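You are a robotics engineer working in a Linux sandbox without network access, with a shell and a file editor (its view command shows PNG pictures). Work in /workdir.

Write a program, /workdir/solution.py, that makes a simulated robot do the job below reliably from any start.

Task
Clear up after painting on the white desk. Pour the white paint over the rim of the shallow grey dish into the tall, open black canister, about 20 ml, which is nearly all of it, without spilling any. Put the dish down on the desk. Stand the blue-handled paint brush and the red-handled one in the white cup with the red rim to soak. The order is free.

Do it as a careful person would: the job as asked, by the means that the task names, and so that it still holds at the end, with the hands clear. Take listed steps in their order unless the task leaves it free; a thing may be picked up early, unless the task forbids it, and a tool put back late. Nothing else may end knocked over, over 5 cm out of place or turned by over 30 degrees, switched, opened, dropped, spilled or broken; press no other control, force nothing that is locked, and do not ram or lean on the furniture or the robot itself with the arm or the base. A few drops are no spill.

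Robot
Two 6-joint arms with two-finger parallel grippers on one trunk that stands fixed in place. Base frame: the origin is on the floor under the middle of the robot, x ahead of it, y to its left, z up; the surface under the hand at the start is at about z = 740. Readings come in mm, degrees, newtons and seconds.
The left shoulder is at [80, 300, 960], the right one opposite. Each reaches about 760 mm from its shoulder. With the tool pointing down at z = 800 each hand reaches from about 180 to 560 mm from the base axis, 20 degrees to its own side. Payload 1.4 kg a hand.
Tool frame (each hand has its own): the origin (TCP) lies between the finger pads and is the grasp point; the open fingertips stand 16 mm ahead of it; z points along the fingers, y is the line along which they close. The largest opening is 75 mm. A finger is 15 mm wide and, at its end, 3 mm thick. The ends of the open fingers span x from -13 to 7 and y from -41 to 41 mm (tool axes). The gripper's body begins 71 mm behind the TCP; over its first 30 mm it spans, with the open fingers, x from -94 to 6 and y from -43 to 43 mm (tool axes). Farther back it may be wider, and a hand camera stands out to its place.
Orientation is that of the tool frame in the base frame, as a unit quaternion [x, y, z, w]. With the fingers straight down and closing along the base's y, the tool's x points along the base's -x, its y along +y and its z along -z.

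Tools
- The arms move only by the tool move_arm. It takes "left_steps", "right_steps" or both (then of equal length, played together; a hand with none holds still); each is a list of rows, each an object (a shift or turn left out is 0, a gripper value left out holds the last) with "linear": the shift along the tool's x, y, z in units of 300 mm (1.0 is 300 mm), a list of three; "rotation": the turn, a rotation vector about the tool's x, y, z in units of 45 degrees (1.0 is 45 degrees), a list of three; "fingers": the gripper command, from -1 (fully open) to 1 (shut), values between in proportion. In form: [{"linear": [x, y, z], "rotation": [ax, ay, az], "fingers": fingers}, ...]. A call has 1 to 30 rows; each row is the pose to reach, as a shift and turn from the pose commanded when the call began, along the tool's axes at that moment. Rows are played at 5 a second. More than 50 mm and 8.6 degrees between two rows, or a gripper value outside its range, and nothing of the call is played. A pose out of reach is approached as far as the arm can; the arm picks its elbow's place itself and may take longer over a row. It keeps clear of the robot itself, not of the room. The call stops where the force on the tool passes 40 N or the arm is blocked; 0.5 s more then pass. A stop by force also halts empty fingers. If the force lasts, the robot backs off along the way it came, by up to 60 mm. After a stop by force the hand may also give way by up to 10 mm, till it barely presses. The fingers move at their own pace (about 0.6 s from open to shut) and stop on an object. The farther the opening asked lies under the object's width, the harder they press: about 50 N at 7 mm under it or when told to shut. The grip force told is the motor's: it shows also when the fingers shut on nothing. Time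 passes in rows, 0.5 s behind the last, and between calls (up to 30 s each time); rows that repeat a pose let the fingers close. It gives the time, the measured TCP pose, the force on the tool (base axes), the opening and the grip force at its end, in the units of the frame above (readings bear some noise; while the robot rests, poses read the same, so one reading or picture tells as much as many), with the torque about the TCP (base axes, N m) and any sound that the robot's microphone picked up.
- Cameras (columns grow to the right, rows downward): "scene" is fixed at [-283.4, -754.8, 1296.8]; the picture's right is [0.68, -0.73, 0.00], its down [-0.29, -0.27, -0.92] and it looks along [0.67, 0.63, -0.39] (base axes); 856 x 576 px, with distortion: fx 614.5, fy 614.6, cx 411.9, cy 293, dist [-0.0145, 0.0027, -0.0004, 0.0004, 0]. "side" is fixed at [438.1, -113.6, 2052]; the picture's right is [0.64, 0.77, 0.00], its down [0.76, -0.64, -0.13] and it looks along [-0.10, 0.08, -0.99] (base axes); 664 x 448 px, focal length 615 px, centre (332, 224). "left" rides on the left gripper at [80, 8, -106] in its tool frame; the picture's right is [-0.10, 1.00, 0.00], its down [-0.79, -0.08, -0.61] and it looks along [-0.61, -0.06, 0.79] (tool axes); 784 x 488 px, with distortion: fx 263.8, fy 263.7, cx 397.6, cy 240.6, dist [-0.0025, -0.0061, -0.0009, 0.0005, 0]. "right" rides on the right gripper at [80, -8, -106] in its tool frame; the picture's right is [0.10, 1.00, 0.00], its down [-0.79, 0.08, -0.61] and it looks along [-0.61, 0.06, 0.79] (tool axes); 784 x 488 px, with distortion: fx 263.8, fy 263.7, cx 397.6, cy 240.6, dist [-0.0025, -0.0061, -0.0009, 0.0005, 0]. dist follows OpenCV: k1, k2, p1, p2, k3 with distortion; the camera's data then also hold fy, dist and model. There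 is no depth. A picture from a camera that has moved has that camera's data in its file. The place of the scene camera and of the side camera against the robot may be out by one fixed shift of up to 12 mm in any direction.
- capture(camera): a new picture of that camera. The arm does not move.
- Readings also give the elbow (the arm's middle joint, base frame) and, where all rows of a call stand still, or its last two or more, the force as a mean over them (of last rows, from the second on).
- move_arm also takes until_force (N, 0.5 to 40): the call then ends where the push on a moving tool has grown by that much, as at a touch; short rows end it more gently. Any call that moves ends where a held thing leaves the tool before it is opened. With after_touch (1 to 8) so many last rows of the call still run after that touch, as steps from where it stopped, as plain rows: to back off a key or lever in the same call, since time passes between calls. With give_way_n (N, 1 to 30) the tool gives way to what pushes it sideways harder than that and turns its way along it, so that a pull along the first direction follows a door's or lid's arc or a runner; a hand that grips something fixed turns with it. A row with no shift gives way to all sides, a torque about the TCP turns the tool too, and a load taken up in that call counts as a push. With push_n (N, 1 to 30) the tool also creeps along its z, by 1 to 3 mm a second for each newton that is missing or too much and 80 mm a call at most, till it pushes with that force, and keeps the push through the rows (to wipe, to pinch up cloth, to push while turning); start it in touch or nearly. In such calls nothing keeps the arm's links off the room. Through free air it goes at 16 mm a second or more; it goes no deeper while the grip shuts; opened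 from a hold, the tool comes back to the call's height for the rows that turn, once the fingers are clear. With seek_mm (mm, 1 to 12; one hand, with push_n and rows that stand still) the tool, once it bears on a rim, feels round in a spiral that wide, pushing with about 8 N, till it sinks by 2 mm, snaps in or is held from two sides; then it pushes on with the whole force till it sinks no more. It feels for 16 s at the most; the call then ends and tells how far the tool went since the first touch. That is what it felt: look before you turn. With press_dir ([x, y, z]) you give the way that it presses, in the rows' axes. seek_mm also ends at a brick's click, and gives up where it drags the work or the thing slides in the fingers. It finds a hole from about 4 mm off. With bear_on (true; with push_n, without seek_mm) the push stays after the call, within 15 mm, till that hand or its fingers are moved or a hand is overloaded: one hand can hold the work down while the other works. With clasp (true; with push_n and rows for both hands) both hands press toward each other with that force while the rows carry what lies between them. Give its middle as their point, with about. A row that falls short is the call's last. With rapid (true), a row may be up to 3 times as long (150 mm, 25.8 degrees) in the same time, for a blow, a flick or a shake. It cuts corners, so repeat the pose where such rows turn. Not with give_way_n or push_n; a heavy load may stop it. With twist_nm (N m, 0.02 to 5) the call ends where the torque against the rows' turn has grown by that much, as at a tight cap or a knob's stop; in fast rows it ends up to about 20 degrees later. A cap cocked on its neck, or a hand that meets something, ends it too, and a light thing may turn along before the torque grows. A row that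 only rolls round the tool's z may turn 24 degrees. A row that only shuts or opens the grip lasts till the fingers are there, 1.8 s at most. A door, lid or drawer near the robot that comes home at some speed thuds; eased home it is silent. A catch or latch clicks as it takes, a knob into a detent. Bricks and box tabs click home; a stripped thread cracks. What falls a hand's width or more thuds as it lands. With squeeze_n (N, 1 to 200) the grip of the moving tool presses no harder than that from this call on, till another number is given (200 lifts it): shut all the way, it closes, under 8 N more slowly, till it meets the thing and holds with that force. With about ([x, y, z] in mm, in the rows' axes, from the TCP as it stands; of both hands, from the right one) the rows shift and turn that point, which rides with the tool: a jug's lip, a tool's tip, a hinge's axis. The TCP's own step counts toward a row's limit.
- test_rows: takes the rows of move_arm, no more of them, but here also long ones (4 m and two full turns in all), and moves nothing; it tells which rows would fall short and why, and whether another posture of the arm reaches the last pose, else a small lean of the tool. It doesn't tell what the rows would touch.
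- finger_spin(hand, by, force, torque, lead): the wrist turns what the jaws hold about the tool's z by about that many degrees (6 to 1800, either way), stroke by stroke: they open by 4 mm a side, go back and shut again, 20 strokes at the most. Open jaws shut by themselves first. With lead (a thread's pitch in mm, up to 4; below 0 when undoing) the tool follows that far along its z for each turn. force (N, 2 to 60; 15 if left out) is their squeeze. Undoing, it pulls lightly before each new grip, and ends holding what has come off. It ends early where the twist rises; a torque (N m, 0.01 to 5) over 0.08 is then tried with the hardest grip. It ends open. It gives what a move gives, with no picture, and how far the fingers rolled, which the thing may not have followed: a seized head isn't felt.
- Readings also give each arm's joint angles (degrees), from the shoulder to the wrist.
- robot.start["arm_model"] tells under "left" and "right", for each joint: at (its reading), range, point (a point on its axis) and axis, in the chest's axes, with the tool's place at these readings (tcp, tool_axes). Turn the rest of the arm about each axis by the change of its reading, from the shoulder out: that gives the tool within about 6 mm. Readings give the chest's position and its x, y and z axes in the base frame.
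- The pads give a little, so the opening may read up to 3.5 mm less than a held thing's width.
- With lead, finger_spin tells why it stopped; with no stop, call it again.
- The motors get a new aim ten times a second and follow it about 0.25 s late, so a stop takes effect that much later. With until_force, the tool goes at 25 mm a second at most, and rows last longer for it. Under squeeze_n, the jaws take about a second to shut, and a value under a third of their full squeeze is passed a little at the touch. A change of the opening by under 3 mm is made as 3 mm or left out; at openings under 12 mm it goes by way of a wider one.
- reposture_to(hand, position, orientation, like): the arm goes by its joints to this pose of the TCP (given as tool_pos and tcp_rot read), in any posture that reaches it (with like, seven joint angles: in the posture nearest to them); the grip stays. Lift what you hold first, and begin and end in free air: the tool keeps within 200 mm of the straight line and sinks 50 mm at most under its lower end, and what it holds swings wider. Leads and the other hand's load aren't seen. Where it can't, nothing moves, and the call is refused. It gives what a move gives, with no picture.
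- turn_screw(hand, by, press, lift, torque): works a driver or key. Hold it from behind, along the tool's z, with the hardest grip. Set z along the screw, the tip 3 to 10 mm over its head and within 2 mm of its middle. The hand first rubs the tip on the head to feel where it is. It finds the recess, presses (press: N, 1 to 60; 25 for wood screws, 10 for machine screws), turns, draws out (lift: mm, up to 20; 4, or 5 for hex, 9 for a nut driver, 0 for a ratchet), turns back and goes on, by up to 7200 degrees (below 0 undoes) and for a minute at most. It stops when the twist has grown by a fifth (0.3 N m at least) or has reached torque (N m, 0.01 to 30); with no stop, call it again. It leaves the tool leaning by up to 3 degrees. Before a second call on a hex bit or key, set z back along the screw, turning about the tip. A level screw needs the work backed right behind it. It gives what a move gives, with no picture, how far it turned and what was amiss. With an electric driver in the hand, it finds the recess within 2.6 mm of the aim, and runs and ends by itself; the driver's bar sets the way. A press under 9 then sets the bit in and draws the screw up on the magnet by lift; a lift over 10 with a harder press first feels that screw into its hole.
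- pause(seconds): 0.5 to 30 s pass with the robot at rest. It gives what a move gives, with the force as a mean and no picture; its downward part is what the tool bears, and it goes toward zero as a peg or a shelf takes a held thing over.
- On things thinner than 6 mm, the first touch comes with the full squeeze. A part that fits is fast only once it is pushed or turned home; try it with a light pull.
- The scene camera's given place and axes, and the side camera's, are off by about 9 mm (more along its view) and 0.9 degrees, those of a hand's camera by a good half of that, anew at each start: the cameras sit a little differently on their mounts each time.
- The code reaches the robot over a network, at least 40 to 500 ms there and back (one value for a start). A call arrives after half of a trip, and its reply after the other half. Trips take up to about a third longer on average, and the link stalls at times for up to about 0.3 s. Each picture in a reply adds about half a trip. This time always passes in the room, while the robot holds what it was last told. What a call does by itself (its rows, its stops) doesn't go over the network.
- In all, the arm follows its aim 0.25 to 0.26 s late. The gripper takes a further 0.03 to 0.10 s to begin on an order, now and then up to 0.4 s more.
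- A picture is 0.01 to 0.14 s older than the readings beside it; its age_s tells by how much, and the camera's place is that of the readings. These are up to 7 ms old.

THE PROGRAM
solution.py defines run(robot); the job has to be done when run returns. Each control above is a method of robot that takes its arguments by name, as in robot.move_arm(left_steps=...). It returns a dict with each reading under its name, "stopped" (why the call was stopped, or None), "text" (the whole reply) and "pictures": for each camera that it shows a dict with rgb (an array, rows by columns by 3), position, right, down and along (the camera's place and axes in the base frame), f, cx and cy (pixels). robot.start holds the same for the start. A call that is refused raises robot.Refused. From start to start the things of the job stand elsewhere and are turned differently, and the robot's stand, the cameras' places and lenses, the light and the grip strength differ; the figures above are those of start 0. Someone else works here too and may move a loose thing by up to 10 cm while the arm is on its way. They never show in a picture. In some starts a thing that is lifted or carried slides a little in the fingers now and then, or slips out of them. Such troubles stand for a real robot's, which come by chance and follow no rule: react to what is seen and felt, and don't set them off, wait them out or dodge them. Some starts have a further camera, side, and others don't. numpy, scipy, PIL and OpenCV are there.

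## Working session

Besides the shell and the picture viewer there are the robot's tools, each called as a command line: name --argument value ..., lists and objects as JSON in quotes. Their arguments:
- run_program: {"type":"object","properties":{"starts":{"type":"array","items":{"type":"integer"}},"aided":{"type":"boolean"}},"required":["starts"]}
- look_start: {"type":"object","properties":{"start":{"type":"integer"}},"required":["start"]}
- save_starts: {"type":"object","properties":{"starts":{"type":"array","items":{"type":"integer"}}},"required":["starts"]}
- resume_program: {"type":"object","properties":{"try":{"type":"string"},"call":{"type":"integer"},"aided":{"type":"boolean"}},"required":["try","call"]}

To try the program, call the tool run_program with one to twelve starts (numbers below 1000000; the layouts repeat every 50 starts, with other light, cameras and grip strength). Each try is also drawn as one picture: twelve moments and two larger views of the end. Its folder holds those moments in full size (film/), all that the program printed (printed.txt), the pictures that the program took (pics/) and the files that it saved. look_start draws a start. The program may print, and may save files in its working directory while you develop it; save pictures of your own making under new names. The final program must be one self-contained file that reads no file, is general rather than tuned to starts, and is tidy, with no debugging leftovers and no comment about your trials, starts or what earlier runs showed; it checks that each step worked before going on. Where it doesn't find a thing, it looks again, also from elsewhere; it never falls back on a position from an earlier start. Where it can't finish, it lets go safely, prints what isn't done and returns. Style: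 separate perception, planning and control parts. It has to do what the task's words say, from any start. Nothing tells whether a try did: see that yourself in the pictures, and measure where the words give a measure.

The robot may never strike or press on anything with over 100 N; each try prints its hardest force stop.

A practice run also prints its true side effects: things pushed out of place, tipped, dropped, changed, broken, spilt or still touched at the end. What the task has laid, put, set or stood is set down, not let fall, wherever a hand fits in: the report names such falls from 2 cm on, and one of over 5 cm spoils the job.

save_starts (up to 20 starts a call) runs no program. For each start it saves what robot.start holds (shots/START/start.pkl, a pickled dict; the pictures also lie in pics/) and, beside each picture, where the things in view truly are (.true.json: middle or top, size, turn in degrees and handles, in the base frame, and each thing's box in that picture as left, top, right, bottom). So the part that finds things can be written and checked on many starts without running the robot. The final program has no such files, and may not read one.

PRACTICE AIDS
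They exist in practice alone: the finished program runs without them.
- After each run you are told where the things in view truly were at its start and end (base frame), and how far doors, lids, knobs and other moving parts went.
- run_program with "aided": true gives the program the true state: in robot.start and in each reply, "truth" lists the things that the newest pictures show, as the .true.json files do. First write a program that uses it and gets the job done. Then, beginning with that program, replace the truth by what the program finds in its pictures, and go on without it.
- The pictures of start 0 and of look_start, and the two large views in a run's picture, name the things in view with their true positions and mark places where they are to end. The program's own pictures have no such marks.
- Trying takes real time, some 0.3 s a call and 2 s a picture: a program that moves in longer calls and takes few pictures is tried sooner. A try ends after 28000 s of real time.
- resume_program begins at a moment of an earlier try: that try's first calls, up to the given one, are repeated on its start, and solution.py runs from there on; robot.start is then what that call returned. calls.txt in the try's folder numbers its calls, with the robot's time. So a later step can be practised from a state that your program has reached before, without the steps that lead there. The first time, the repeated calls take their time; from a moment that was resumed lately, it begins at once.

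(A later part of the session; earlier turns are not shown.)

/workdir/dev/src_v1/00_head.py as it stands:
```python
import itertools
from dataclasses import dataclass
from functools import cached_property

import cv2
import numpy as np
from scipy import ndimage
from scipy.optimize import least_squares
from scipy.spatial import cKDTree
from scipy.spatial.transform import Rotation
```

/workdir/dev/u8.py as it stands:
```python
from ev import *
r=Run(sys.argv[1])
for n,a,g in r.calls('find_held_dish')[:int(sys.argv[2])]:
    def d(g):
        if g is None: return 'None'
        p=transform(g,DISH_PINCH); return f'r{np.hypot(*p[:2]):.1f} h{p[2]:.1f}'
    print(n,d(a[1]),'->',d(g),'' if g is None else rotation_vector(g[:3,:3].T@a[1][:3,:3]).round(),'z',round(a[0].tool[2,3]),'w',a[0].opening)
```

```bash
cd /workdir/dev; python3 u8.py 019_start1 20; python3 u8.py 019_start9 20; ls ../runs | tail -20
```

```text
54 r44.8 h6.9 -> r44.9 h5.8 [-5. -0. -1.] z 778 w 2.1
56 r44.9 h5.8 -> r45.8 h6.3 [-0.  1.  0.] z 869 w 2.1
58 r45.8 h6.3 -> r46.3 h6.9 [-1. -0. -1.] z 946 w 2.1
60 r46.3 h6.9 -> r46.9 h7.2 [-1. -2. -2.] z 953 w 2.1
62 r46.9 h7.2 -> r47.0 h10.2 [-6.  3. -3.] z 954 w 2.1
64 r47.0 h10.2 -> r47.5 h11.8 [-2.  3. -1.] z 934 w 2.1
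69 r47.5 h11.8 -> r49.2 h13.2 [ 0.  2. -1.] z 945 w 2.1
71 r49.2 h13.2 -> r50.5 h14.0 [-0.  0. -0.] z 945 w 2.1
74 r50.5 h14.0 -> r50.9 h14.9 [ 4.  1. -0.] z 955 w 2.1
76 r50.9 h14.9 -> r51.3 h14.9 [-0. -1. -0.] z 956 w 2.1
80 r51.3 h14.9 -> r50.7 h14.3 [-4. -2. -1.] z 968 w 2.1
50 r46.5 h5.8 -> r46.3 h5.8 [-4. -1. -1.] z 774 w 3.5
52 r46.3 h5.8 -> r47.1 h10.1 [-6.  4. -2.] z 877 w 3.5
54 r47.1 h10.1 -> r48.0 h7.5 [ 6. -5.  2.] z 945 w 3.5
56 r48.0 h7.5 -> r45.8 h9.8 [-8.  4. -1.] z 950 w 3.5
58 r45.8 h9.8 -> r46.6 h10.8 [-3.  2. -1.] z 938 w 3.5
63 r46.6 h10.8 -> r49.0 h12.9 [ 0.  2. -1.] z 946 w 3.5
65 r49.0 h12.9 -> r49.5 h13.0 [0. 0. 1.] z 946 w 3.5
68 r49.5 h13.0 -> r51.9 h15.4 [ 4.  0. -1.] z 953 w 3.5
70 r51.9 h15.4 -> r52.8 h15.9 [ 0. -0. -1.] z 953 w 3.5
75 r52.8 h15.9 -> r52.0 h14.6 [-4. -0.  0.] z 967 w 3.5
014_start18
014_start8
014_start9
015_start10
015_start12
015_start18
015_start49
016_start49
016_start99
017_start49
018_start12
018_start49
019_start0
019_start1
019_start11
019_start13
019_start15
019_start2
019_start8
019_start9
```

```bash
cd /workdir; cat src/00_head.py src/10_geometry.py src/15_things.py src/35_held.py
```

```text
import itertools
from contextlib import suppress
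from dataclasses import dataclass
from functools import cached_property

import cv2
import numpy as np
from scipy import ndimage
from scipy.optimize import least_squares
from scipy.spatial import cKDTree
from scipy.spatial.transform import Rotation

# ======================================================================================
# Geometry and kinematics (mm and degrees; poses are 4 x 4 matrices in the base frame)
# ======================================================================================

FORWARD, LEFT, UP = np.eye(3)
POINTING_DOWN = np.diag([-1.0, 1.0, -1.0])


def unit(v):
    v = np.asarray(v, float)
    return v / np.maximum(np.linalg.norm(v, axis=-1, keepdims=True), 1e-12)


def dot(a, b):
    return (a * b).sum(-1)


def rotation(vector):
    return Rotation.from_rotvec(vector, degrees=True).as_matrix()


def rotation_vector(matrix):
    return Rotation.from_matrix(matrix).as_rotvec(degrees=True)


def turn(axis, angle):
    return rotation(unit(axis) * angle)


def pose(matrix=np.eye(3), position=(0.0, 0.0, 0.0)):
    result = np.eye(4)
    result[:3, :3], result[:3, 3] = matrix, position
    return result


def inverse(frame):
    return np.linalg.inv(frame)


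def transform(frame, points):
    return np.asarray(points, float) @ frame[:3, :3].T + frame[:3, 3]


def shifted(frame, shift):
    result = np.array(frame, float)
    result[..., :3, 3] += shift
    return result


def heading(angle):
    """Level unit vector at this angle from the base's x axis."""
    a = np.radians(angle)
    return np.stack([np.cos(a), np.sin(a), np.zeros_like(a)], -1)


def bearing(vector):
    return np.degrees(np.arctan2(vector[..., 1], vector[..., 0]))


def attitude(yaw, lean, bank=0.0):
    """Tool orientation: fingers down, leaned ahead by `lean`, banked, then yawed."""
    return turn(UP, yaw) @ turn(FORWARD, bank) @ turn(LEFT, -lean) @ POINTING_DOWN


def distance_between(a, b):
    """Shift and turn between two poses."""
    return (np.linalg.norm(a[:3, 3] - b[:3, 3]),
            np.linalg.norm(rotation_vector(a[:3, :3].T @ b[:3, :3])))


def blend(a, b, shares):
    """Poses at these shares of the straight way from a to b."""
    shares = np.asarray(shares, float)[:, None]
    result = np.tile(np.eye(4), (len(shares), 1, 1))
    result[:, :3, :3] = a[:3, :3] @ rotation(shares * rotation_vector(a[:3, :3].T @ b[:3, :3]))
    result[:, :3, 3] = a[:3, 3] + shares * (b[:3, 3] - a[:3, 3])
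    return result


def densify(waypoints, step=15.0, step_angle=5.0):
    """Closely spaced poses along straight legs through the waypoints."""
    path = [np.array(waypoints[:1])]
    for a, b in zip(waypoints[:-1], waypoints[1:]):
        shift, angle = distance_between(a, b)
        count = max(1, int(np.ceil(max(shift / step, angle / step_angle))))
        path.append(blend(a, b, np.arange(1, count + 1) / count))
    return np.concatenate(path)


class Kinematics:
    """Closed-form model of one arm, with the errors of its readings.

    Angles are: base yaw, shoulder, elbow, wrist pitch, wrist yaw and roll. `errors` holds
    their six offsets, the turn and shift of the camera on its mount, the share of SAG, and
    the error of the TCP's place in the arm's home posture.
    """

    USUAL_ERRORS = np.array([0, 0.3, -2.3, 2.5, 0, 0, 0, 0, 0, 0, 0, 0, 0.8, 7.5, 0, -1])
    ERROR_SPREAD = np.array([0.6, 0.4, 0.7, 3, 1.5, 3, 0.3, 0.3, 0.3, 4, 4, 6, 0.2, 2, 2, 2])
    SAG = np.array([0.0, 0.10, 0.20, 0.34, 0.40, 0.0]) / 100   # degrees per mm of lever
    HAND_CENTRE = np.array([-44.0, 0.0, -110.0])

    def __init__(self, model, chest):
        used = np.linalg.norm(model["axis"], axis=1) > 0.5
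        points = np.array(model["point"])[used] + chest
        axes = unit(np.array(model["axis"])[used])
        home = pose(Rotation.from_matrix(np.array(model["tool_axes"]).T).as_matrix(),
                    np.array(model["tcp"]) + chest)
        wrist = points[5] + axes[5] * dot(points[4] - points[5], axes[5])
        self.base = np.array([points[0, 0], points[0, 1], points[1, 2]])
        self.shoulder_offset = np.linalg.norm((points[1] - points[0])[:2])
        self.links = np.linalg.norm(np.diff([*points[1:4], wrist], axis=0), axis=1)
        self.wrist_in_tool = transform(inverse(home), wrist)
        signs = np.sign([axes[0, 2], 1, 1, 1, -dot(axes[4], home[:3, 0]), dot(axes[5], home[:3, 2])])
        travel = (np.array(model["range"])[used] - np.array(model["at"])[used, None]) * signs[:, None]
        self.home_angles, self.home_position = self.solve(home)[0], home[:3, 3]
        self.limits = np.sort(travel, axis=1) + self.home_angles[:, None]
        self.errors = self.USUAL_ERRORS.copy()

    def solve(self, tool):
        """Angles for tool poses, and by how many mm the arm could stretch further."""
        x, y, z = np.moveaxis(tool[..., :3, :3], -1, 0)
        reach = tool[..., :3, 3] + tool[..., :3, :3] @ self.wrist_in_tool - self.base
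        ahead = heading(bearing(reach))
        pitch = np.arctan2(dot(z, ahead), z[..., 2]) % (2 * np.pi)
        yaw = np.arcsin(np.clip(dot(z, np.cross(UP, ahead)), -1, 1))
        unrolled = ahead * np.cos(pitch)[..., None] - UP * np.sin(pitch)[..., None]
        roll = np.arctan2(-dot(unrolled, y), dot(unrolled, x))
        upper, fore, neck = self.links
        out = dot(reach, ahead) - self.shoulder_offset - neck * np.sin(pitch)
        rise = reach[..., 2] - neck * np.cos(pitch)
        span = np.hypot(out, rise)
        elbow = np.arccos(np.clip((span**2 - upper**2 - fore**2) / (2 * upper * fore), -1, 1))
        shoulder = np.arctan2(out, rise) - np.arctan2(fore * np.sin(elbow), upper + fore * np.cos(elbow))
        angles = [np.radians(bearing(reach)), shoulder, elbow, pitch - shoulder - elbow, yaw, roll]
        return np.degrees(np.stack(angles, -1)), upper + fore - span

    def forward(self, angles):
        """Tool poses, and the places of shoulder, elbow, wrist pitch joint and wrist."""
        ahead = heading(angles[..., 0])
        across = np.cross(UP, ahead)
        a = np.radians(angles)[..., None]
        joints = [self.base + ahead * self.shoulder_offset]
        pitch = 0.0
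        for index, length in enumerate(self.links):
            pitch = pitch + a[..., index + 1, :]
            along = ahead * np.sin(pitch) + UP * np.cos(pitch)
            joints.append(joints[-1] + length * along)
        z = along * np.cos(a[..., 4, :]) + across * np.sin(a[..., 4, :])
        unrolled = ahead * np.cos(pitch) - UP * np.sin(pitch)
        x = unrolled * np.cos(a[..., 5, :]) + np.cross(z, unrolled) * np.sin(a[..., 5, :])
        tool = np.tile(np.eye(4), angles.shape[:-1] + (1, 1))
        tool[..., :3, :3] = np.stack([x, np.cross(z, x), z], -1)
        tool[..., :3, 3] = joints[-1] - tool[..., :3, :3] @ self.wrist_in_tool
        return tool, np.stack(joints, -2)

    def offsets(self, angles, errors):
        """True angles less read angles: fixed offsets and the sag under the hand's weight."""
        tool, joints = self.forward(angles)
        ahead = heading(angles[..., 0])
        levers = (tool[..., :3, 3] + tool[..., :3, :3] @ self.HAND_CENTRE)[..., None, :] - joints
        along = unit(joints[..., 3, :] - joints[..., 2, :])
        yaw_axis = np.cross(along, np.cross(UP, ahead))
        torques = np.zeros(angles.shape)
        torques[..., 1:4] = dot(levers[..., :3, :], ahead[..., None, :])
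        torques[..., 4] = dot(np.cross(levers[..., 3, :], -UP), yaw_axis)
        return errors[:6] + errors[12] * self.SAG * torques

    def base_shift(self, errors):
        at_home = self.forward(self.home_angles + self.offsets(self.home_angles, errors))[0]
        return self.home_position + errors[13:16] - at_home[:3, 3]

    def true_pose(self, read, errors=None):
        errors = self.errors if errors is None else errors
        angles = self.solve(read)[0]
        return shifted(self.forward(angles + self.offsets(angles, errors))[0], self.base_shift(errors))

    def read_angles(self, true):
        """The angles to be read at true tool poses, and the arm's spare stretch."""
        angles, stretch = self.solve(shifted(true, -self.base_shift(self.errors)))
        return angles - self.offsets(angles, self.errors), stretch

    def read_pose(self, true):
        return self.forward(self.read_angles(true)[0])[0]

    def margin(self, true):
        """Room left at true tool poses: the least of joint travel (degrees) and stretch (mm)."""
        angles, stretch = self.read_angles(true)
        travel = np.minimum(angles - self.limits[:, 0], self.limits[:, 1] - angles)
        return np.minimum(travel.min(-1), stretch)


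# ======================================================================================
# What is known beforehand: the sizes of the gripper and of the things of the job
# ======================================================================================

DESK = 740.0
WORK_AREA = np.array([[260.0, -560.0], [860.0, 460.0]])
FULL_OPENING = 75.0
OPEN_FINGERTIPS = np.array([[5.8, -39.1, 9.5], [5.8, 39.1, 9.5]])


def corners(xs, ys, zs):
    return np.array(list(itertools.product(xs, ys, zs)), float)


def gripper_parts(opening):
    """Convex parts that enclose what a hand's camera sees of its own gripper (tool frame)."""
    parts = [np.vstack([corners((-94, 10), (-47, 47), (-60, -100)), corners((-10,), (-40, 40), (-112,))])]
    for side in (-1, 1):
        pad = side * opening / 2
        parts.append(np.vstack([corners((-9, 8), (pad, pad + 4 * side), (13,)),
                                corners((-88, 10), (pad, pad + 28 * side), (-60, -72))]))
    return parts


def hand_spheres(opening):
    """Rows of (x, y, z, radius) that enclose a hand and its camera; the fingertips come first."""
    rows = [(2, side * (opening / 2 + 1), 7, 8) for side in (-1, 1)]
    rows += [(x, y, -79, 23) for x in (-77, -43, -9) for y in (-28, 0, 28)]
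    rows += [(-44, 0, z, 36) for z in (-115, -145, -175)]
    rows += [(10, 0, -128, 11), (32, 0, -128, 11), (54, 0, -128, 11), (88, -6, -120, 19), (88, 6, -120, 19)]
    for side in (-1, 1):
        rows += [(x, side * (opening / 2 + out), z, radius) for x, out, z, radius in
                 ((-8, 4, -12, 11), (-5, 7, -32, 13), (-28, 7, -32, 13), (-8, 11, -54, 17),
                  (-38, 11, -54, 17), (-66, 11, -60, 17))]
    return np.array(rows, float)


def darkness(colour):
    return 1 - np.minimum(colour.mean(-1), 1.05)


def blackness(colour):
    return np.clip(1.25 - 2.2 * colour.max(-1), 0, 1)


def redness(colour):
    red, green, blue = np.moveaxis(colour, -1, 0)
    return np.maximum(red - np.maximum(green, blue) - 1.5 * np.maximum(green - blue, 0), 0) / (red + 0.15)


def blueness(colour):
    red, green, blue = np.moveaxis(colour, -1, 0)
    return np.maximum(blue - red - 0.5 * np.maximum(green - 0.8 * blue, 0), 0) / (blue + 0.15)


@dataclass(frozen=True)
class Vessel:
    """A round vessel whose wall, from the height `band` up, stands out by its `tint`.

    `tinted` and `plain` are level rings (height, inner radius, outer radius) in which any
    picture of the standing vessel shows that tint, or doesn't.
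    """

    name: str
    foot_radius: float
    radius: float
    height: float
    band: float
    tint: object
    contrast: float
    tinted: tuple
    plain: tuple

    def ring(self, height, count=48):
        radius = np.interp(height, (0, self.height), (self.foot_radius, self.radius))
        return radius * heading(np.arange(count) * 360 / count) + height * UP


DISH = Vessel("dish", 46.5, 49.3, 17.0, 0.0, darkness, 0.08,
              tinted=((13, 43, 51),), plain=((13, 0, 34), (13, 56, 64)))
CANISTER = Vessel("canister", 44.5, 44.5, 160.0, 0.0, blackness, 0.2,
                  tinted=((5, 0, 40), (80, 0, 40), (155, 0, 40)), plain=((0, 50, 62),))
CUP = Vessel("cup", 29.0, 39.0, 85.0, 76.0, redness, 0.1,
             tinted=((82, 33, 41),), plain=((82, 0, 25), (82, 47, 55)))
LID = Vessel("lid", 50.0, 50.0, 22.0, 0.0, blackness, 0.2,
             tinted=((20, 0, 44),), plain=((20, 58, 66),))

DISH_RIM = (46.8, 49.8)     # inner and outer radius
DISH_FLOOR = 4.5
CUP_FLOOR = 6.0
BRUSH_LENGTH = 178.0
HANDLE_LENGTH = 136.0
BRUSH_RADIUS = 3.7
BRUSH_TINTS = {"blue brush": blueness, "red brush": redness}


# ======================================================================================
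# Perception: things in the hand and in the cup
# ======================================================================================

def best_change(score, spread, rounds=7, count=2400, kept=40):
    """The change within about `spread` with the highest score, by ever finer sampling."""
    random = np.random.default_rng(0)
    best = np.zeros((1, len(spread)))
    for level in range(rounds):
        jitter = np.multiply(spread, 0.55**level) * random.standard_normal((count, len(spread)))
        trials = np.vstack([best, best[random.integers(len(best), size=count)] + jitter])
        scores = np.nan_to_num(score(trials), nan=-1.0)
        best = trials[np.argsort(-scores)[:kept]]
    return best[0], scores.max()


def changed(points, pivot, changes):
    """Points after each change: a turn (rotation vector) about the pivot, then a shift."""
    return (points - pivot) @ np.swapaxes(rotation(changes[:, :3]), 1, 2) + pivot + changes[:, None, 3:]


def fit_dish(picture, frame, pivot, spread):
    """Moves the dish from about `frame` till its rims and foot lie on the picture's edges.

    It turns about the pivot and shifts, as far as `spread` lets expect. Gives its pose and how
    clearly the edges show.
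    """
    around = heading(np.arange(0, 360, 7.5))
    facing = dot(around, transform(inverse(frame), picture.eye) - DISH.foot_radius * around) > 15
    rings = ((around, DISH_RIM[1], DISH.height), (around, DISH_RIM[0], DISH.height),
             (around[facing], DISH.foot_radius, 0.0))
    points = np.vstack([radius * ring + height * UP for ring, radius, height in rings])
    ahead = points + np.cross(UP, unit(points * (1, 1, 0)))
    shades = np.log(picture.tone + 0.1)
    slopes = [cv2.Sobel(shades, -1, *order, scale=1 / 8) for order in ((1, 0), (0, 1))]

    def score(changes):
        pixels, onward = (picture.project(transform(frame, changed(p, pivot, changes))) for p in (points, ahead))
        tx, ty = np.moveaxis(unit(onward - pixels)[..., None], 2, 0)
        gx, gy = (read_pixels(slope, pixels) for slope in slopes)
        across, along = (np.abs(slope).mean(-1) for slope in (gx * ty - gy * tx, gx * tx + gy * ty))
        edges = np.nan_to_num(np.maximum(across - 2 * along, 0))
        return (edges / (edges + 0.02)).mean(1) - 0.004 * ((changes / spread) ** 2).sum(1)

    change, support = best_change(score, spread)
    return frame @ pose(rotation(change[:3]), changed(np.zeros((1, 3)), pivot, change[None])[0, 0]), support


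def find_standing_dish(picture, guess):
    """The middle of the foot of the dish that a close picture shows near a guess, or None."""
    for _ in range(2):
        frame, support = fit_dish(picture, pose(position=(*guess[:2], DESK)), np.zeros(3),
                                  (0.4, 0.4, 0.01, 6.0, 6.0, 1.5))
        guess = frame[:3, 3]
    return guess if support > 0.45 else None


def find_held_dish(picture, grip):
    """The tool's pose in the frame of the dish that it holds about as in `grip`, or None."""
    frame, support = fit_dish(picture, picture.tool @ inverse(grip), grip[:3, 3], (3.0, 9.0, 4.0, 1.0, 1.0, 3.5))
    return inverse(frame) @ picture.tool if support > 0.3 else None


def paint_left(picture, grip):
    """The ml of paint in the steeply tilted dish, from the size of the white pool at its lip."""
    frame = picture.tool @ inverse(grip)
    axis = frame[:3, 2]
    rim = transform(frame, DISH.height * UP)
    lip = rim - DISH_RIM[0] * unit(UP - axis * axis[2])
    surface = level_grid(area_around(lip, 60), 1.0, lip[2] + 1).reshape(-1, 3)
    sights = picture.eye - surface
    at_rim = surface + sights * ((rim - surface) @ axis / (sights @ axis))[:, None]
    seen = np.linalg.norm(at_rim - rim, axis=1) < DISH_RIM[0] - 1
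    light = picture.sample(surface[seen]).mean(-1)
    floor, white = np.nanpercentile(picture.sample(transform(frame, DISH.ring(DISH_FLOOR) * (0.4, 0.4, 1))), 50), np.nanmax(light)
    area = np.sum(light > max(1.15 * floor, (floor + white) / 2))
    return 0.00013 * area**1.5


def streaks(tint, picture):
    """How far the tint stands out in a picture in narrow streaks, from 0 to 1."""
    layer = np.float32(tint(picture.tone))
    broad = cv2.morphologyEx(np.nan_to_num(layer), cv2.MORPH_OPEN, np.ones((21, 21), np.uint8))
    return np.clip((layer - broad) / 0.3, 0, 1)


def find_standing_brush(tint, pictures, cup):
    """The brush with a handle of this tint that stands in the cup (as seen from its foot), or None."""
    layers = [streaks(tint, picture) for picture in pictures]
    stations = np.linspace(105, BRUSH_LENGTH - 5, 14)[:, None]

    def lines(changes):
        tips, mouths = (np.column_stack([part, np.full(len(part), height)]) for part, height in
                        ((changes[:, :2], CUP_FLOOR), (changes[:, 2:], CUP.height)))
        return tips, unit(tips - mouths)

    def score(changes):
        tips, directions = lines(changes)
        points = cup + tips[:, None] - stations * directions[:, None]
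        shares = []
        for layer, picture in zip(layers, pictures):
            pixels = picture.project(points)
            length = np.linalg.norm(pixels[:, -1] - pixels[:, 0], axis=1)
            shares.append(np.nan_to_num(read_pixels(layer, pixels)).mean(1) * np.minimum(length / 45, 1))
        inside = (np.hypot(*changes[:, :2].T) < CUP.foot_radius + 2) & (np.hypot(*changes[:, 2:].T) < CUP.radius)
        return inside * np.mean(shares, 0)

    change, support = best_change(score, (16.0, 16.0, 24.0, 24.0), count=6000)
    return Brush(*(part[0] for part in lines(change[None]))) if support > 0.55 else None


def find_held_brush(tint, views, guess):
    """The brush (tool frame) that is held about as `guess`, or None.

    `views` are pairs of a picture and the pose that the holding tool had then.
    """
    layers = [cv2.GaussianBlur(streaks(tint, picture), (0, 0), 1.5) for picture, _ in views]
    stations = np.linspace(BRUSH_LENGTH - HANDLE_LENGTH + 1, BRUSH_LENGTH - 1, 45)
    ahead = stations < 100
    spread = np.array([0.01, 14.0, 2.5, 10.0, 2.0, 3.0])

    def marks(changes):
        points = changed(guess.at(stations), BRUSH_PINCH, changes)
        return np.array([read_pixels(layer, picture.project(transform(tool, points)))
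                         for layer, (picture, tool) in zip(layers, views)])

    def score(changes):
        evidence = np.nan_to_num(marks(changes) - 0.35) * np.where(ahead, 1.0, 0.5)
        return evidence.mean((0, 2)) - 0.004 * ((changes / spread) ** 2).sum(1)

    change = best_change(score, spread, count=4000)[0][None]
    tip, end = changed(guess.at(np.array([0.0, BRUSH_LENGTH])), BRUSH_PINCH, change)[0]
    shown = (np.nan_to_num(marks(change))[:, 0, ahead] > 0.4).mean(1)
    return Brush(tip, unit(tip - end)) if (shown > 0.5).sum() >= min(2, len(views)) else None
```

```bash
cd /workdir; cat src/45_pour_plan.py src/60_control.py src/65_workplace.py; cat dev/u8.py dev/p9.py dev/ev.py dev/rec.py
```

```text
# ======================================================================================
# Planning: the dish
# ======================================================================================

DISH_OPENING = 20.0
DISH_PINCH = np.array([3.0, 0.0, 11.0])     # the point between the pads that meets the wall
PINCH_HEIGHT = 9.5
SHALLOWEST_PINCH = 14.0
WALL_FLARE = 5.0
HOVER = 55.0
FULL_TILT = 75.0
RIM_GAP = 13.0


def dish_grip(side, lean):
    """Tool pose in the dish's frame for a pinch on the wall at its left (1) or right (-1)."""
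    matrix = attitude(0, lean, -side * WALL_FLARE)
    return pose(matrix, np.array([0, side * (DISH.radius - 2), PINCH_HEIGHT]) - matrix @ DISH_PINCH)


def dish_spheres(grip):
    points = np.vstack([(DISH.radius - 8) * heading(np.arange(0, 360, 15)), 18 * heading(np.arange(0, 360, 72))])
    return spheres_at(transform(inverse(grip), points + UP * DISH.height / 2), 9.5)


@dataclass
class Pour:
    """A way to pour: the level dish's yaw, its lip's bearing on it and the lip's offset over the mouth."""

    yaw: float
    lip: float
    offset: np.ndarray

    def dish_at(self, canister, tilt):
        """Pose of the dish at a tilt, with its lip just over the canister's mouth."""
        towards = heading(self.yaw + self.lip)
        matrix = turn(np.cross(UP, towards), tilt) @ turn(UP, self.yaw)
        height = CANISTER.height + RIM_GAP + DISH.height * np.cos(np.radians(tilt))
        lip = DISH.radius * heading(self.lip) + DISH.height * UP
        return pose(matrix, canister + self.offset - 4 * towards + height * UP - matrix @ lip)

    def tools(self, canister, grip, tilts):
        return np.array([self.dish_at(canister, tilt) @ grip for tilt in tilts])


def plan_pour(space, canister, grip):
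    """The best way to pour with this grip, and its merit."""
    opposite = bearing(-transform(grip, DISH_PINCH))
    ahead = bearing(canister - space.kinematics.base)
    ways = [Pour(ahead + yaw, opposite + lip, -short * heading(ahead))
            for yaw in range(-75, 76, 15) for lip in range(-45, 46, 15) for short in (0, 12)]
    freedom = space.freedom([way.tools(canister, grip, np.linspace(0, FULL_TILT, 5)) for way in ways]).min(1)
    merit = np.minimum(freedom, 20) - [abs(way.lip - opposite) / 8 + abs(way.yaw - ahead) / 30
                                       + 2 * np.linalg.norm(way.offset) for way in ways]
    merit[freedom < 3] -= 100
    return ways[merit.argmax()], merit.max()


def plan_dish_stand(space, place, grip):
    """The best pose of the standing dish for this grip (its yaw is free), and its merit."""
    yaws = np.arange(-100, 101, 10)
    stands = [pose(turn(UP, bearing(place - space.kinematics.base) + yaw), place) for yaw in yaws]
    freedom = space.freedom([[shifted(stand @ grip, lift * UP) for lift in (0, 30, 70, 120, 180)]
                             for stand in stands]).min(1)
    merit = np.minimum(freedom, 18) - np.abs(yaws) / 25
    merit[freedom < 5] -= 100
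    return stands[merit.argmax()], merit.max()


def plan_dish_rest(kinematics, room, grip):
    """Where to put the dish down: in its old place, or if that is taken, further in on the desk."""
    space = Space(kinematics, room, DISH_OPENING, dish_spheres(grip), (DISH,))
    lying = np.vstack([NO_SPHERES] + [brush_spheres(brush) for brush in room.lying.values()])
    options = []
    for shift in [np.zeros(3)] + [far * heading(way) for far in (35, 70, 120) for way in (0, -45, 45, -90, 90)]:
        place = room.places[DISH] + shift
        stand, merit = plan_dish_stand(space, place, grip)
        if merit > -50 and gaps_to_spheres(spheres_at(place, DISH.radius), lying) > 5:
            return stand
        options.append((merit, stand))
    return max(options, key=lambda option: option[0])[1]


def plan_dish_pick(kinematics, room):
    """The grip with which an arm can best both lift the dish and pour: (merit, grip, stand).

    Leaning fingers reach further, but hold the wall less securely.
    """
    options = []
    for side, lean in itertools.product((1, -1), (15, 25, 30, 34, 38, 42, 46, 50)):
        grip = dish_grip(side, lean)
        stand, lifting = plan_dish_stand(Space(kinematics, room, DISH_OPENING, without=(DISH,)),
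                                         room.places[DISH], grip)
        pouring = plan_pour(Space(kinematics, room, 3.0, without=(DISH,)), room.places[CANISTER], grip)[1]
        options.append((lifting + pouring - abs(lean - 30) / 10 - max(lean - 34, 0) ** 2 / 5, grip, stand))
    return max(options, key=lambda option: option[0])


# ======================================================================================
# Control
# ======================================================================================

BRISK = (36.0, 7.0)      # top speeds, in mm and degrees a row
STEADY = (16.0, 3.5)
GENTLE = (7.0, 2.0)


class Arm:
    """One arm with its camera. Poses that go in and come out are true ones, not readings."""

    def __init__(self, robot, side):
        self.robot, self.side = robot, side
        self.outward = 1.0 if side == "left" else -1.0
        self.reading = robot.start
        self.kinematics = Kinematics(robot.start["arm_model"][side], np.array(robot.start["chest position"]))
        self.mount = inverse(self.read_pose) @ Picture.stated_pose(robot.start["pictures"][side])
        self.aim = self.read_pose

    @property
    def read_pose(self):
        return pose(Rotation.from_quat(self.reading[self.side + "_tcp_rot"]).as_matrix(),
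                    self.reading[self.side + "_tool_pos"])

    @property
    def pose(self):
        return self.kinematics.true_pose(self.read_pose)

    @property
    def opening(self):
        return self.reading[self.side + "_width"]

    @property
    def holding(self):
        return 0.6 < self.opening < 14 and self.reading[self.side + "_finger_force"] > 8

    @property
    def body(self):
        return arm_spheres(self.kinematics, self.pose[None], self.opening)[0]

    def play(self, aims, opening=None, **options):
        """Plays one call of rows through these read poses; tells why it stopped, or None."""
        fingers = {} if opening is None else {"fingers": 1 - 2 * opening / FULL_OPENING}
        rows = [{"linear": (step[:3, 3] / 300).tolist(), "rotation": (rotation_vector(step[:3, :3]) / 45).tolist(),
                 **fingers} for step in inverse(self.aim) @ np.array(aims)]
        self.reading = self.robot.move_arm(**{self.side + "_steps": rows}, **options)
        stopped = self.reading["stopped"] or next(
            (str(note) for name, note in self.reading.items() if "out of reach" in name), None)
        self.aim = self.read_pose if stopped else aims[-1]
        return stopped

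    def glide(self, aims, pace, **options):
        """Goes through read poses, easing in and out; tells why it stopped, or None."""
        aims = [self.aim, *aims]
        costs = [max(np.divide(distance_between(a, b), pace)) for a, b in zip(aims[:-1], aims[1:])]
        progress = np.r_[0, np.cumsum(np.maximum(costs, 1e-6))]
        calls = int(np.ceil(progress[-1] / 19))
        count = int(np.ceil(1.5 * progress[-1] / calls))
        shares = np.arange(1, count + 1) / count
        shares -= 0.5 * np.sin(2 * np.pi * shares) / (2 * np.pi)
        for call in range(calls):
            places = np.interp((call + shares) / calls * progress[-1], progress, np.arange(len(aims)))
            legs = np.minimum(places.astype(int), len(aims) - 2)
            rows = [blend(aims[leg], aims[leg + 1], [place - leg])[0] for leg, place in zip(legs, places)]
            stopped = self.play(rows + rows[-1:], **options)
            if stopped:
                return stopped
        return None

    def follow(self, path, pace=BRISK, **options):
        """Follows a path through free air."""
        stopped = self.glide(self.kinematics.read_pose(np.array(path)), pace, **options)
        if stopped:
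            raise Trouble(f"the {self.side} arm was stopped ({stopped})")

    def step_to(self, goal, pace=GENTLE, **options):
        """Makes a short move that keeps the aim's present lead over the lagging arm."""
        lead = inverse(self.read_pose) @ self.aim
        return self.glide([self.kinematics.read_pose(goal) @ lead], pace, **options)

    def settle(self, goal, tolerance=1.2, tries=3):
        """Takes up what friction leaves between the hand and its goal."""
        for _ in range(tries):
            shift, angle = distance_between(self.pose, goal)
            if (shift < tolerance and angle < tolerance) or self.step_to(goal):
                return

    def land(self, goal):
        """Comes down to about this pose, and on in small steps till something bears the hand."""
        self.step_to(goal)
        for _ in range(5):
            over = self.pose[2, 3] - goal[2, 3]
            stopped = self.step_to(shifted(goal, (over - np.clip(over, 3, 5)) * UP))
            if stopped or (over < 3 and self.pose[2, 3] - goal[2, 3] > over - 1):
                return

    def set_fingers(self, opening, **options):
        self.play([self.aim] * 3, opening, **options)

    def look(self):
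        data = self.robot.capture(camera=self.side)["pictures"][self.side]
        return Picture(data, self.kinematics, self.mount, self.opening)


# ======================================================================================
# Control: moving about and keeping track of the things
# ======================================================================================

# Views of the desk, as (x, y, z, yaw, lean, bank) for the left hand; the right one mirrors them.
SURVEY = ((380, 300, 1010, 0, 15, 0), (400, 170, 1010, -20, 15, 0), (390, 50, 1000, 15, 22, 0),
          (470, 80, 1000, -25, 20, 25), (470, 60, 1000, -25, 45, 0), (400, 50, 1000, -75, 22, 0),
          (450, 120, 1000, -25, 20, -25), (330, 100, 1000, -30, 25, 0))
PARKED = (350, 340, 1020, -10, 15, 0)
DESK_PLANE = pose(position=(0.0, 0.0, DESK + BRUSH_RADIUS))
FARTHEST_MOVE = 120.0


def station(arm, x, y, z, yaw, lean, bank):
    return pose(attitude(arm.outward * yaw, lean, arm.outward * bank), (x, arm.outward * y, z))


class Workplace:
    """Both arms and the room: travels clear of the things, and looks where they are."""

    def __init__(self, robot):
        self.arms = [Arm(robot, "left"), Arm(robot, "right")]
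        self.calibration = Calibration([arm.kinematics for arm in self.arms], [arm.mount for arm in self.arms])
        self.room = Room()

    def other(self, arm):
        return self.arms[arm is self.arms[0]]

    def free_arms(self):
        return [arm for arm in self.arms if not arm.holding]

    def route(self, arm, goal, load=NO_SPHERES, without=(), level=False):
        space = Space(arm.kinematics, self.room, arm.opening, load, without, self.other(arm).body)
        return space.route(arm.pose, goal, level)

    def travel(self, arm, goal, pace=BRISK, **terms):
        """Goes to a pose; before coming down among the things, it looks whether the way is still free."""
        path = self.route(arm, goal, **terms)
        top = np.flatnonzero(path[:, 2, 3] > path[:, 2, 3].max() - 25)[-1]
        if top > 3 and goal[2, 3] < min(CRUISE, path[top, 2, 3]) - 50:
            arm.follow(path[:top + 1], pace)
            self.glance(arm, terms.get("without", ()))
            path = self.route(arm, goal, **terms)
        arm.follow(path, pace)

    def park(self, arm):
        """Takes an empty hand out of the way and opens it."""
        if arm.holding:
            return
        if distance_between(arm.pose, station(arm, *PARKED))[0] > 30:
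            self.travel(arm, station(arm, *PARKED))
        if arm.opening < FULL_OPENING - 2:
            arm.set_fingers(FULL_OPENING)

    def let_go(self, arm):
        """Opens the fingers a little and rises clear of what they held."""
        if arm.opening < DISH_OPENING - 2:
            arm.set_fingers(DISH_OPENING)
        if arm.pose[2, 3] < DESK + 60:
            arm.follow([hovering(arm.kinematics, arm.pose, lift) for lift in (25, 60)], STEADY)

    def survey(self):
        """Views the desk with both hands, calibrates them and finds the things."""
        for arm in self.arms:
            arm.follow([shifted(arm.pose, (station(arm, *PARKED)[2, 3] - arm.pose[2, 3]) * 0.7 * UP)])
        for arm in self.arms:
            for view in SURVEY:
                with suppress(Trouble):
                    arm.follow([station(arm, *view)])
                self.calibration.add(arm.look())
            arm.follow([station(arm, *PARKED)])
        if self.calibration.solve_afresh() < 300:
            raise Trouble("the pictures have too little in common to calibrate the hands")
        pictures = self.calibration.pictures
        clutter = find_clutter(self.calibration.landmarks())
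        for vessel in (DISH, CANISTER, CUP, LID):
            place = find_vessel(vessel, pictures, WORK_AREA)
            if place is not None:
                self.room.places[vessel] = place
                clutter = clutter[np.hypot(*(clutter[:, :2] - place[:2]).T) > vessel.radius + 12]
        self.room.clutter = clutter
        for name, tint in BRUSH_TINTS.items():
            brush = find_brush(tint, pictures, DESK_PLANE, WORK_AREA)
            if brush is not None:
                self.room.lying[name] = brush

    def glance(self, arm, without=()):
        """Takes a picture and notes the vessels that it shows to have been moved."""
        picture = arm.look()
        for vessel, known in self.room.places.items():
            if vessel not in without and fit_vessel(vessel, [picture], known)[1] < 0.35:
                place = find_vessel(vessel, [picture], area_around(known, FARTHEST_MOVE))
                if place is not None and fit_vessel(vessel, [picture], place)[1] > 0.6:
                    self.room.places[vessel] = place
        return picture

    def sight(self, vessel, picture):
        """Notes and gives the place in which a picture shows a vessel, or None."""
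        known = self.room.places[vessel]
        place = find_vessel(vessel, [picture], area_around(known, FARTHEST_MOVE), known)
        if place is not None:
            self.room.places[vessel] = place
        return place

    def watch(self, arm, targets, find, keep_off=NO_SPHERES, liking=lambda eyes: 0.0):
        """Views the targets with a free hand from up to three places, till `find(picture)` gives something."""
        sample = next(picture for picture in self.calibration.pictures if picture.kinematics is arm.kinematics)
        space = Space(arm.kinematics, self.room, FULL_OPENING, other_arm=np.vstack([self.other(arm).body, keep_off]))
        eyes = []
        for view in plan_views(space, sample, targets, liking)[:30]:
            eye = (view @ arm.mount)[:3, 3]
            if all(np.linalg.norm(eye - earlier) > 60 for earlier in eyes):
                with suppress(Trouble):
                    arm.follow(self.route(arm, view))
                    eyes.append(eye)
                    found = find(arm.look())
                    if found is not None or len(eyes) == 3:
                        return found
        return None

    def search(self, what, find):
        """Views the desk anew, from place after place, till `find(pictures)` gives something."""
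        for arm in self.arms:
            self.park(arm)
        for arm in self.free_arms():
            pictures, found = [], None
            for view in SURVEY:
                with suppress(Trouble):
                    self.travel(arm, station(arm, *view))
                    pictures.append(self.glance(arm, (DISH,)))
                    found = find(pictures[-3:]) if len(pictures) >= 3 else None
                if found is not None:
                    break
            self.park(arm)
            if found is not None:
                return found
        raise Trouble(f"the {what} isn't to be found")

    def place_of(self, vessel):
        """Where a vessel stands; it is searched for if that isn't known."""
        if vessel in self.room.missing or vessel not in self.room.places:
            self.room.places[vessel] = self.search(
                vessel.name, lambda pictures: find_vessel(vessel, pictures, WORK_AREA))
            self.room.missing.discard(vessel)
        return self.room.places[vessel]


from ev import *
r=Run(sys.argv[1])
for n,a,g in r.calls('find_held_dish')[:int(sys.argv[2])]:
    def d(g):
        if g is None: return 'None'
        p=transform(g,DISH_PINCH); return f'r{np.hypot(*p[:2]):.1f} h{p[2]:.1f}'
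    print(n,d(a[1]),'->',d(g),'' if g is None else rotation_vector(g[:3,:3].T@a[1][:3,:3]).round(),'z',round(a[0].tool[2,3]),'w',a[0].opening)


def run(robot):
    place = Workplace(robot); place.survey(); room=place.room
    step = PaintStep(place); step.pick_up(); step.carry_to_canister(); arm=step.arm
    for tilt in TILTS:
        step.tilt_to(tilt); step.measure_grip()
        if tilt in DWELL:
            robot.pause(seconds=3); step.measure_grip()
    step.tilt_to(0); place.park(place.other(arm))
    spot = room.places[DISH] + 30*heading(step.pour.yaw+step.pour.lip) - 100*UP
    step.carry(step.pour.dish_at(spot, 0))
    arm.follow(step.pour.tools(spot, step.grip, np.arange(10, 81, 10)), STEADY); robot.pause(seconds=12); step.measure_grip()
TILTS=(8,12); DWELL=(8,12)
import sys,time,copy; sys.path.insert(0,'/workdir/dev')
from load import *; source(globals(),'59')
class Run:
    def __init__(s,pat):
        s.f=sorted(glob.glob(f'/workdir/runs/*{pat}'))[-1]; s.L=load(s.f); s.ev=[]
        with open(s.f+'/ev.pkl','rb') as f:
            while True:
                try: s.ev.append(pickle.load(f))
                except EOFError: break
        st=s.L[0][2]; s.K={};s.M={}
        for h in('left','right'):
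            s.K[h]=Kinematics(st['arm_model'][h],np.array(st['chest position']))
            s.M[h]=inverse(pose(Rotation.from_quat(st[h+'_tcp_rot']).as_matrix(),st[h+'_tool_pos']))@Picture.stated_pose(st['pictures'][h])
        s.looks={e[1]:e[2] for e in s.ev if e[0]=='look'}
    def val(s,v):
        if isinstance(v,tuple):
            if v[0]=='P':
                k=copy.copy(s.K[v[2]]); k.errors=v[4]; p=Picture(s.L[v[1]][2]['pictures'][v[2]],k,s.M[v[2]],v[3]); p.n=v[1]; p.side=v[2]; return p
            if v[0]=='V': return {x.name:x for x in(DISH,CUP,CANISTER,LID)}[v[1]]
            if v[0]=='B': return Brush(v[1],v[2])
            if v[0]=='F': return globals().get(v[1])
        return [s.val(x) for x in v] if isinstance(v,list) else v
    def pic(s,n): return s.val(s.looks[n])
    def calls(s,name): return [(e[1],s.val(e[2]),s.val(e[3])) for e in s.ev if e[0]==name]
def bright(im): return (255*(im/np.percentile(im,98)).clip(0,1)).astype(np.uint8)
def crop(p,centre,R=110,k=2.,marks=(),up=True):
    u=p.project(centre); d=p.project(np.array(centre)+5*UP)-u; a=np.degrees(np.arctan2(d[0],-d[1])) if up else 0
    A=cv2.getRotationMatrix2D(tuple(map(float,u)),a,k); A[:,2]+=R*k-u
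    im=cv2.warpAffine(bright(p.rgb),A,(int(2*R*k),)*2,flags=cv2.INTER_CUBIC)
    for pts,col in marks:
        for q in p.project(pts)@A[:,:2].T+A[:,2]: cv2.circle(im,tuple(q.round().astype(int).tolist()),1,col,-1)
    cv2.putText(im,f'{p.side[0]}{p.n}',(3,14),0,.5,(255,255,0),1); return im
def line(b,a=0): return b.at(np.arange(a,179,8.))

import pickle as _pickle, time as _time, functools as _ft, sys as _sys
np.set_printoptions(suppress=True,linewidth=170,precision=1)
_S={'n':0,'t':0,'log':open('log.txt','w'),'ev':open('ev.pkl','wb')}
def _log(*a): print(f"[{_S['n']} {_S['t']:.0f}s]",*a,file=_S['log'],flush=True)
class _Recorder:
    def __init__(self, robot):
        self._r = robot; self.start = robot.start; self.Refused = robot.Refused
        self._f = open('rec.pkl', 'wb'); self._dump('start', {}, robot.start)
    def _dump(self, name, kw, r):
        r = dict(r)
        if 'pictures' in r:
            r['pictures'] = {k: {**p, 'rgb': cv2.imencode('.png', p['rgb'])[1]} for k, p in r['pictures'].items()}
        _pickle.dump((name, kw, r), self._f); self._f.flush(); _S['t']=r.get('time',_S['t'])
    def __getattr__(self, name):
        def call(**kw):
            r = getattr(self._r, name)(**kw); _S['n']+=1; self._dump(name, kw, r)
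            odd={k:v for k,v in r.items() if v and (k=='stopped' or 'sound' in k or 'reach' in k)}
            if odd: _log('!!',odd)
            return r
        return call
def _short(v):
    if isinstance(v,Picture): return f'P{v.n}'
    if isinstance(v,Vessel): return v.name
    if isinstance(v,Arm): return v.side
    if isinstance(v,Pour): return f'Pour({v.yaw:.0f},{v.lip:.0f},{v.offset})'
    if isinstance(v,Dip): return f'Dip({v.tilt},{v.towards:.0f},{v.aside},{v.yaw:.0f})'
    if isinstance(v,Brush): return f'B({v.tip} {np.round(v.direction*100)})'
    if isinstance(v,np.ndarray): return (f'T({v[:3,3]} {rotation_vector(v[:3,:3]).round()})' if v.shape==(4,4) else str(v) if v.size<7 else f'a{v.shape}')
    if isinstance(v,(list,tuple)): return '['+','.join(_short(x) for x in v[:4])+']'
    if isinstance(v,(float,np.floating)): return f'{v:.2f}'
    if callable(v) and hasattr(v,'__name__'): return v.__name__
    s=str(v); return '' if 'object at' in s else s[:90]
def _plain(v):
    if isinstance(v,Picture): return ('P',v.n,v.side,v.opening,v.kinematics.errors.copy())
    if isinstance(v,(Vessel,)): return ('V',v.name)
    if isinstance(v,Brush): return ('B',v.tip,v.direction)
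    if isinstance(v,(list,tuple)): return [_plain(x) for x in v]
    if callable(v): return ('F',getattr(v,'__name__',''))
    return v if isinstance(v,(np.ndarray,float,int,str,type(None))) else None
def _wrap(f,name,args=True):
    @_ft.wraps(f)
    def g(*a,**k):
        t=_time.process_time(); r=f(*a,**k); t=_time.process_time()-t
        _log(name,*([_short(x) for x in a[:2]] if args else []),'->',_short(r),f'({t:.1f}s)' if t>1 else '')
        if name.startswith(('find','paint')): _pickle.dump((name,_S['n'],_plain(a),_plain(r)),_S['ev']); _S['ev'].flush()
        return r
    return g
for _n in [n for n in list(globals()) if n.startswith(('find_','paint_')) and n not in('find_features','find_fingertips')]: globals()[_n]=_wrap(globals()[_n],_n)
for _n in ('plan_dish_pick','plan_dish_rest','plan_brush_pick','plan_dip'): globals()[_n]=_wrap(globals()[_n],_n,False)
Calibration.solve=_wrap(Calibration.solve,'calibrate',False)
_look=Arm.look
def _look2(self):
    p=_look(self); p.n=_S['n']; p.side=self.side; _pickle.dump(('look',p.n,_plain(p),None),_S['ev']); return p
Arm.look=_look2
_fing=Arm.set_fingers
def _fing2(self,o,**k):
    _fing(self,o,**k); _log('fingers',self.side,o,'->',self.opening,self.reading[self.side+'_finger_force'],'at',self.pose[:3,3],'lead',self.aim[:3,3]-self.read_pose[:3,3])
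Arm.set_fingers=_fing2
_print=print
def print(*a,**k):
    if 'file' not in k: _log('##',*a); _print(f"[{_S['n']}]",*a)
    else: _print(*a,**k)
import traceback as _tb
def _guard(cls,name):
    f=getattr(cls,name)
    def g(self):
        try: return f(self)
        except Exception as e:
            print(name,'failed:',repr(e)[:110])
            if not isinstance(e,Trouble): _log(_tb.format_exc())
            raise
    setattr(cls,name,g)
for _c in (PaintStep,BrushStep):
    for _n in ('attempt','recover'): _guard(_c,_n)
_run = run
def run(robot):
    _run(_Recorder(robot)); _print('calls',_S['n'],'t',_S['t'],'cpu',round(_time.process_time()))
```

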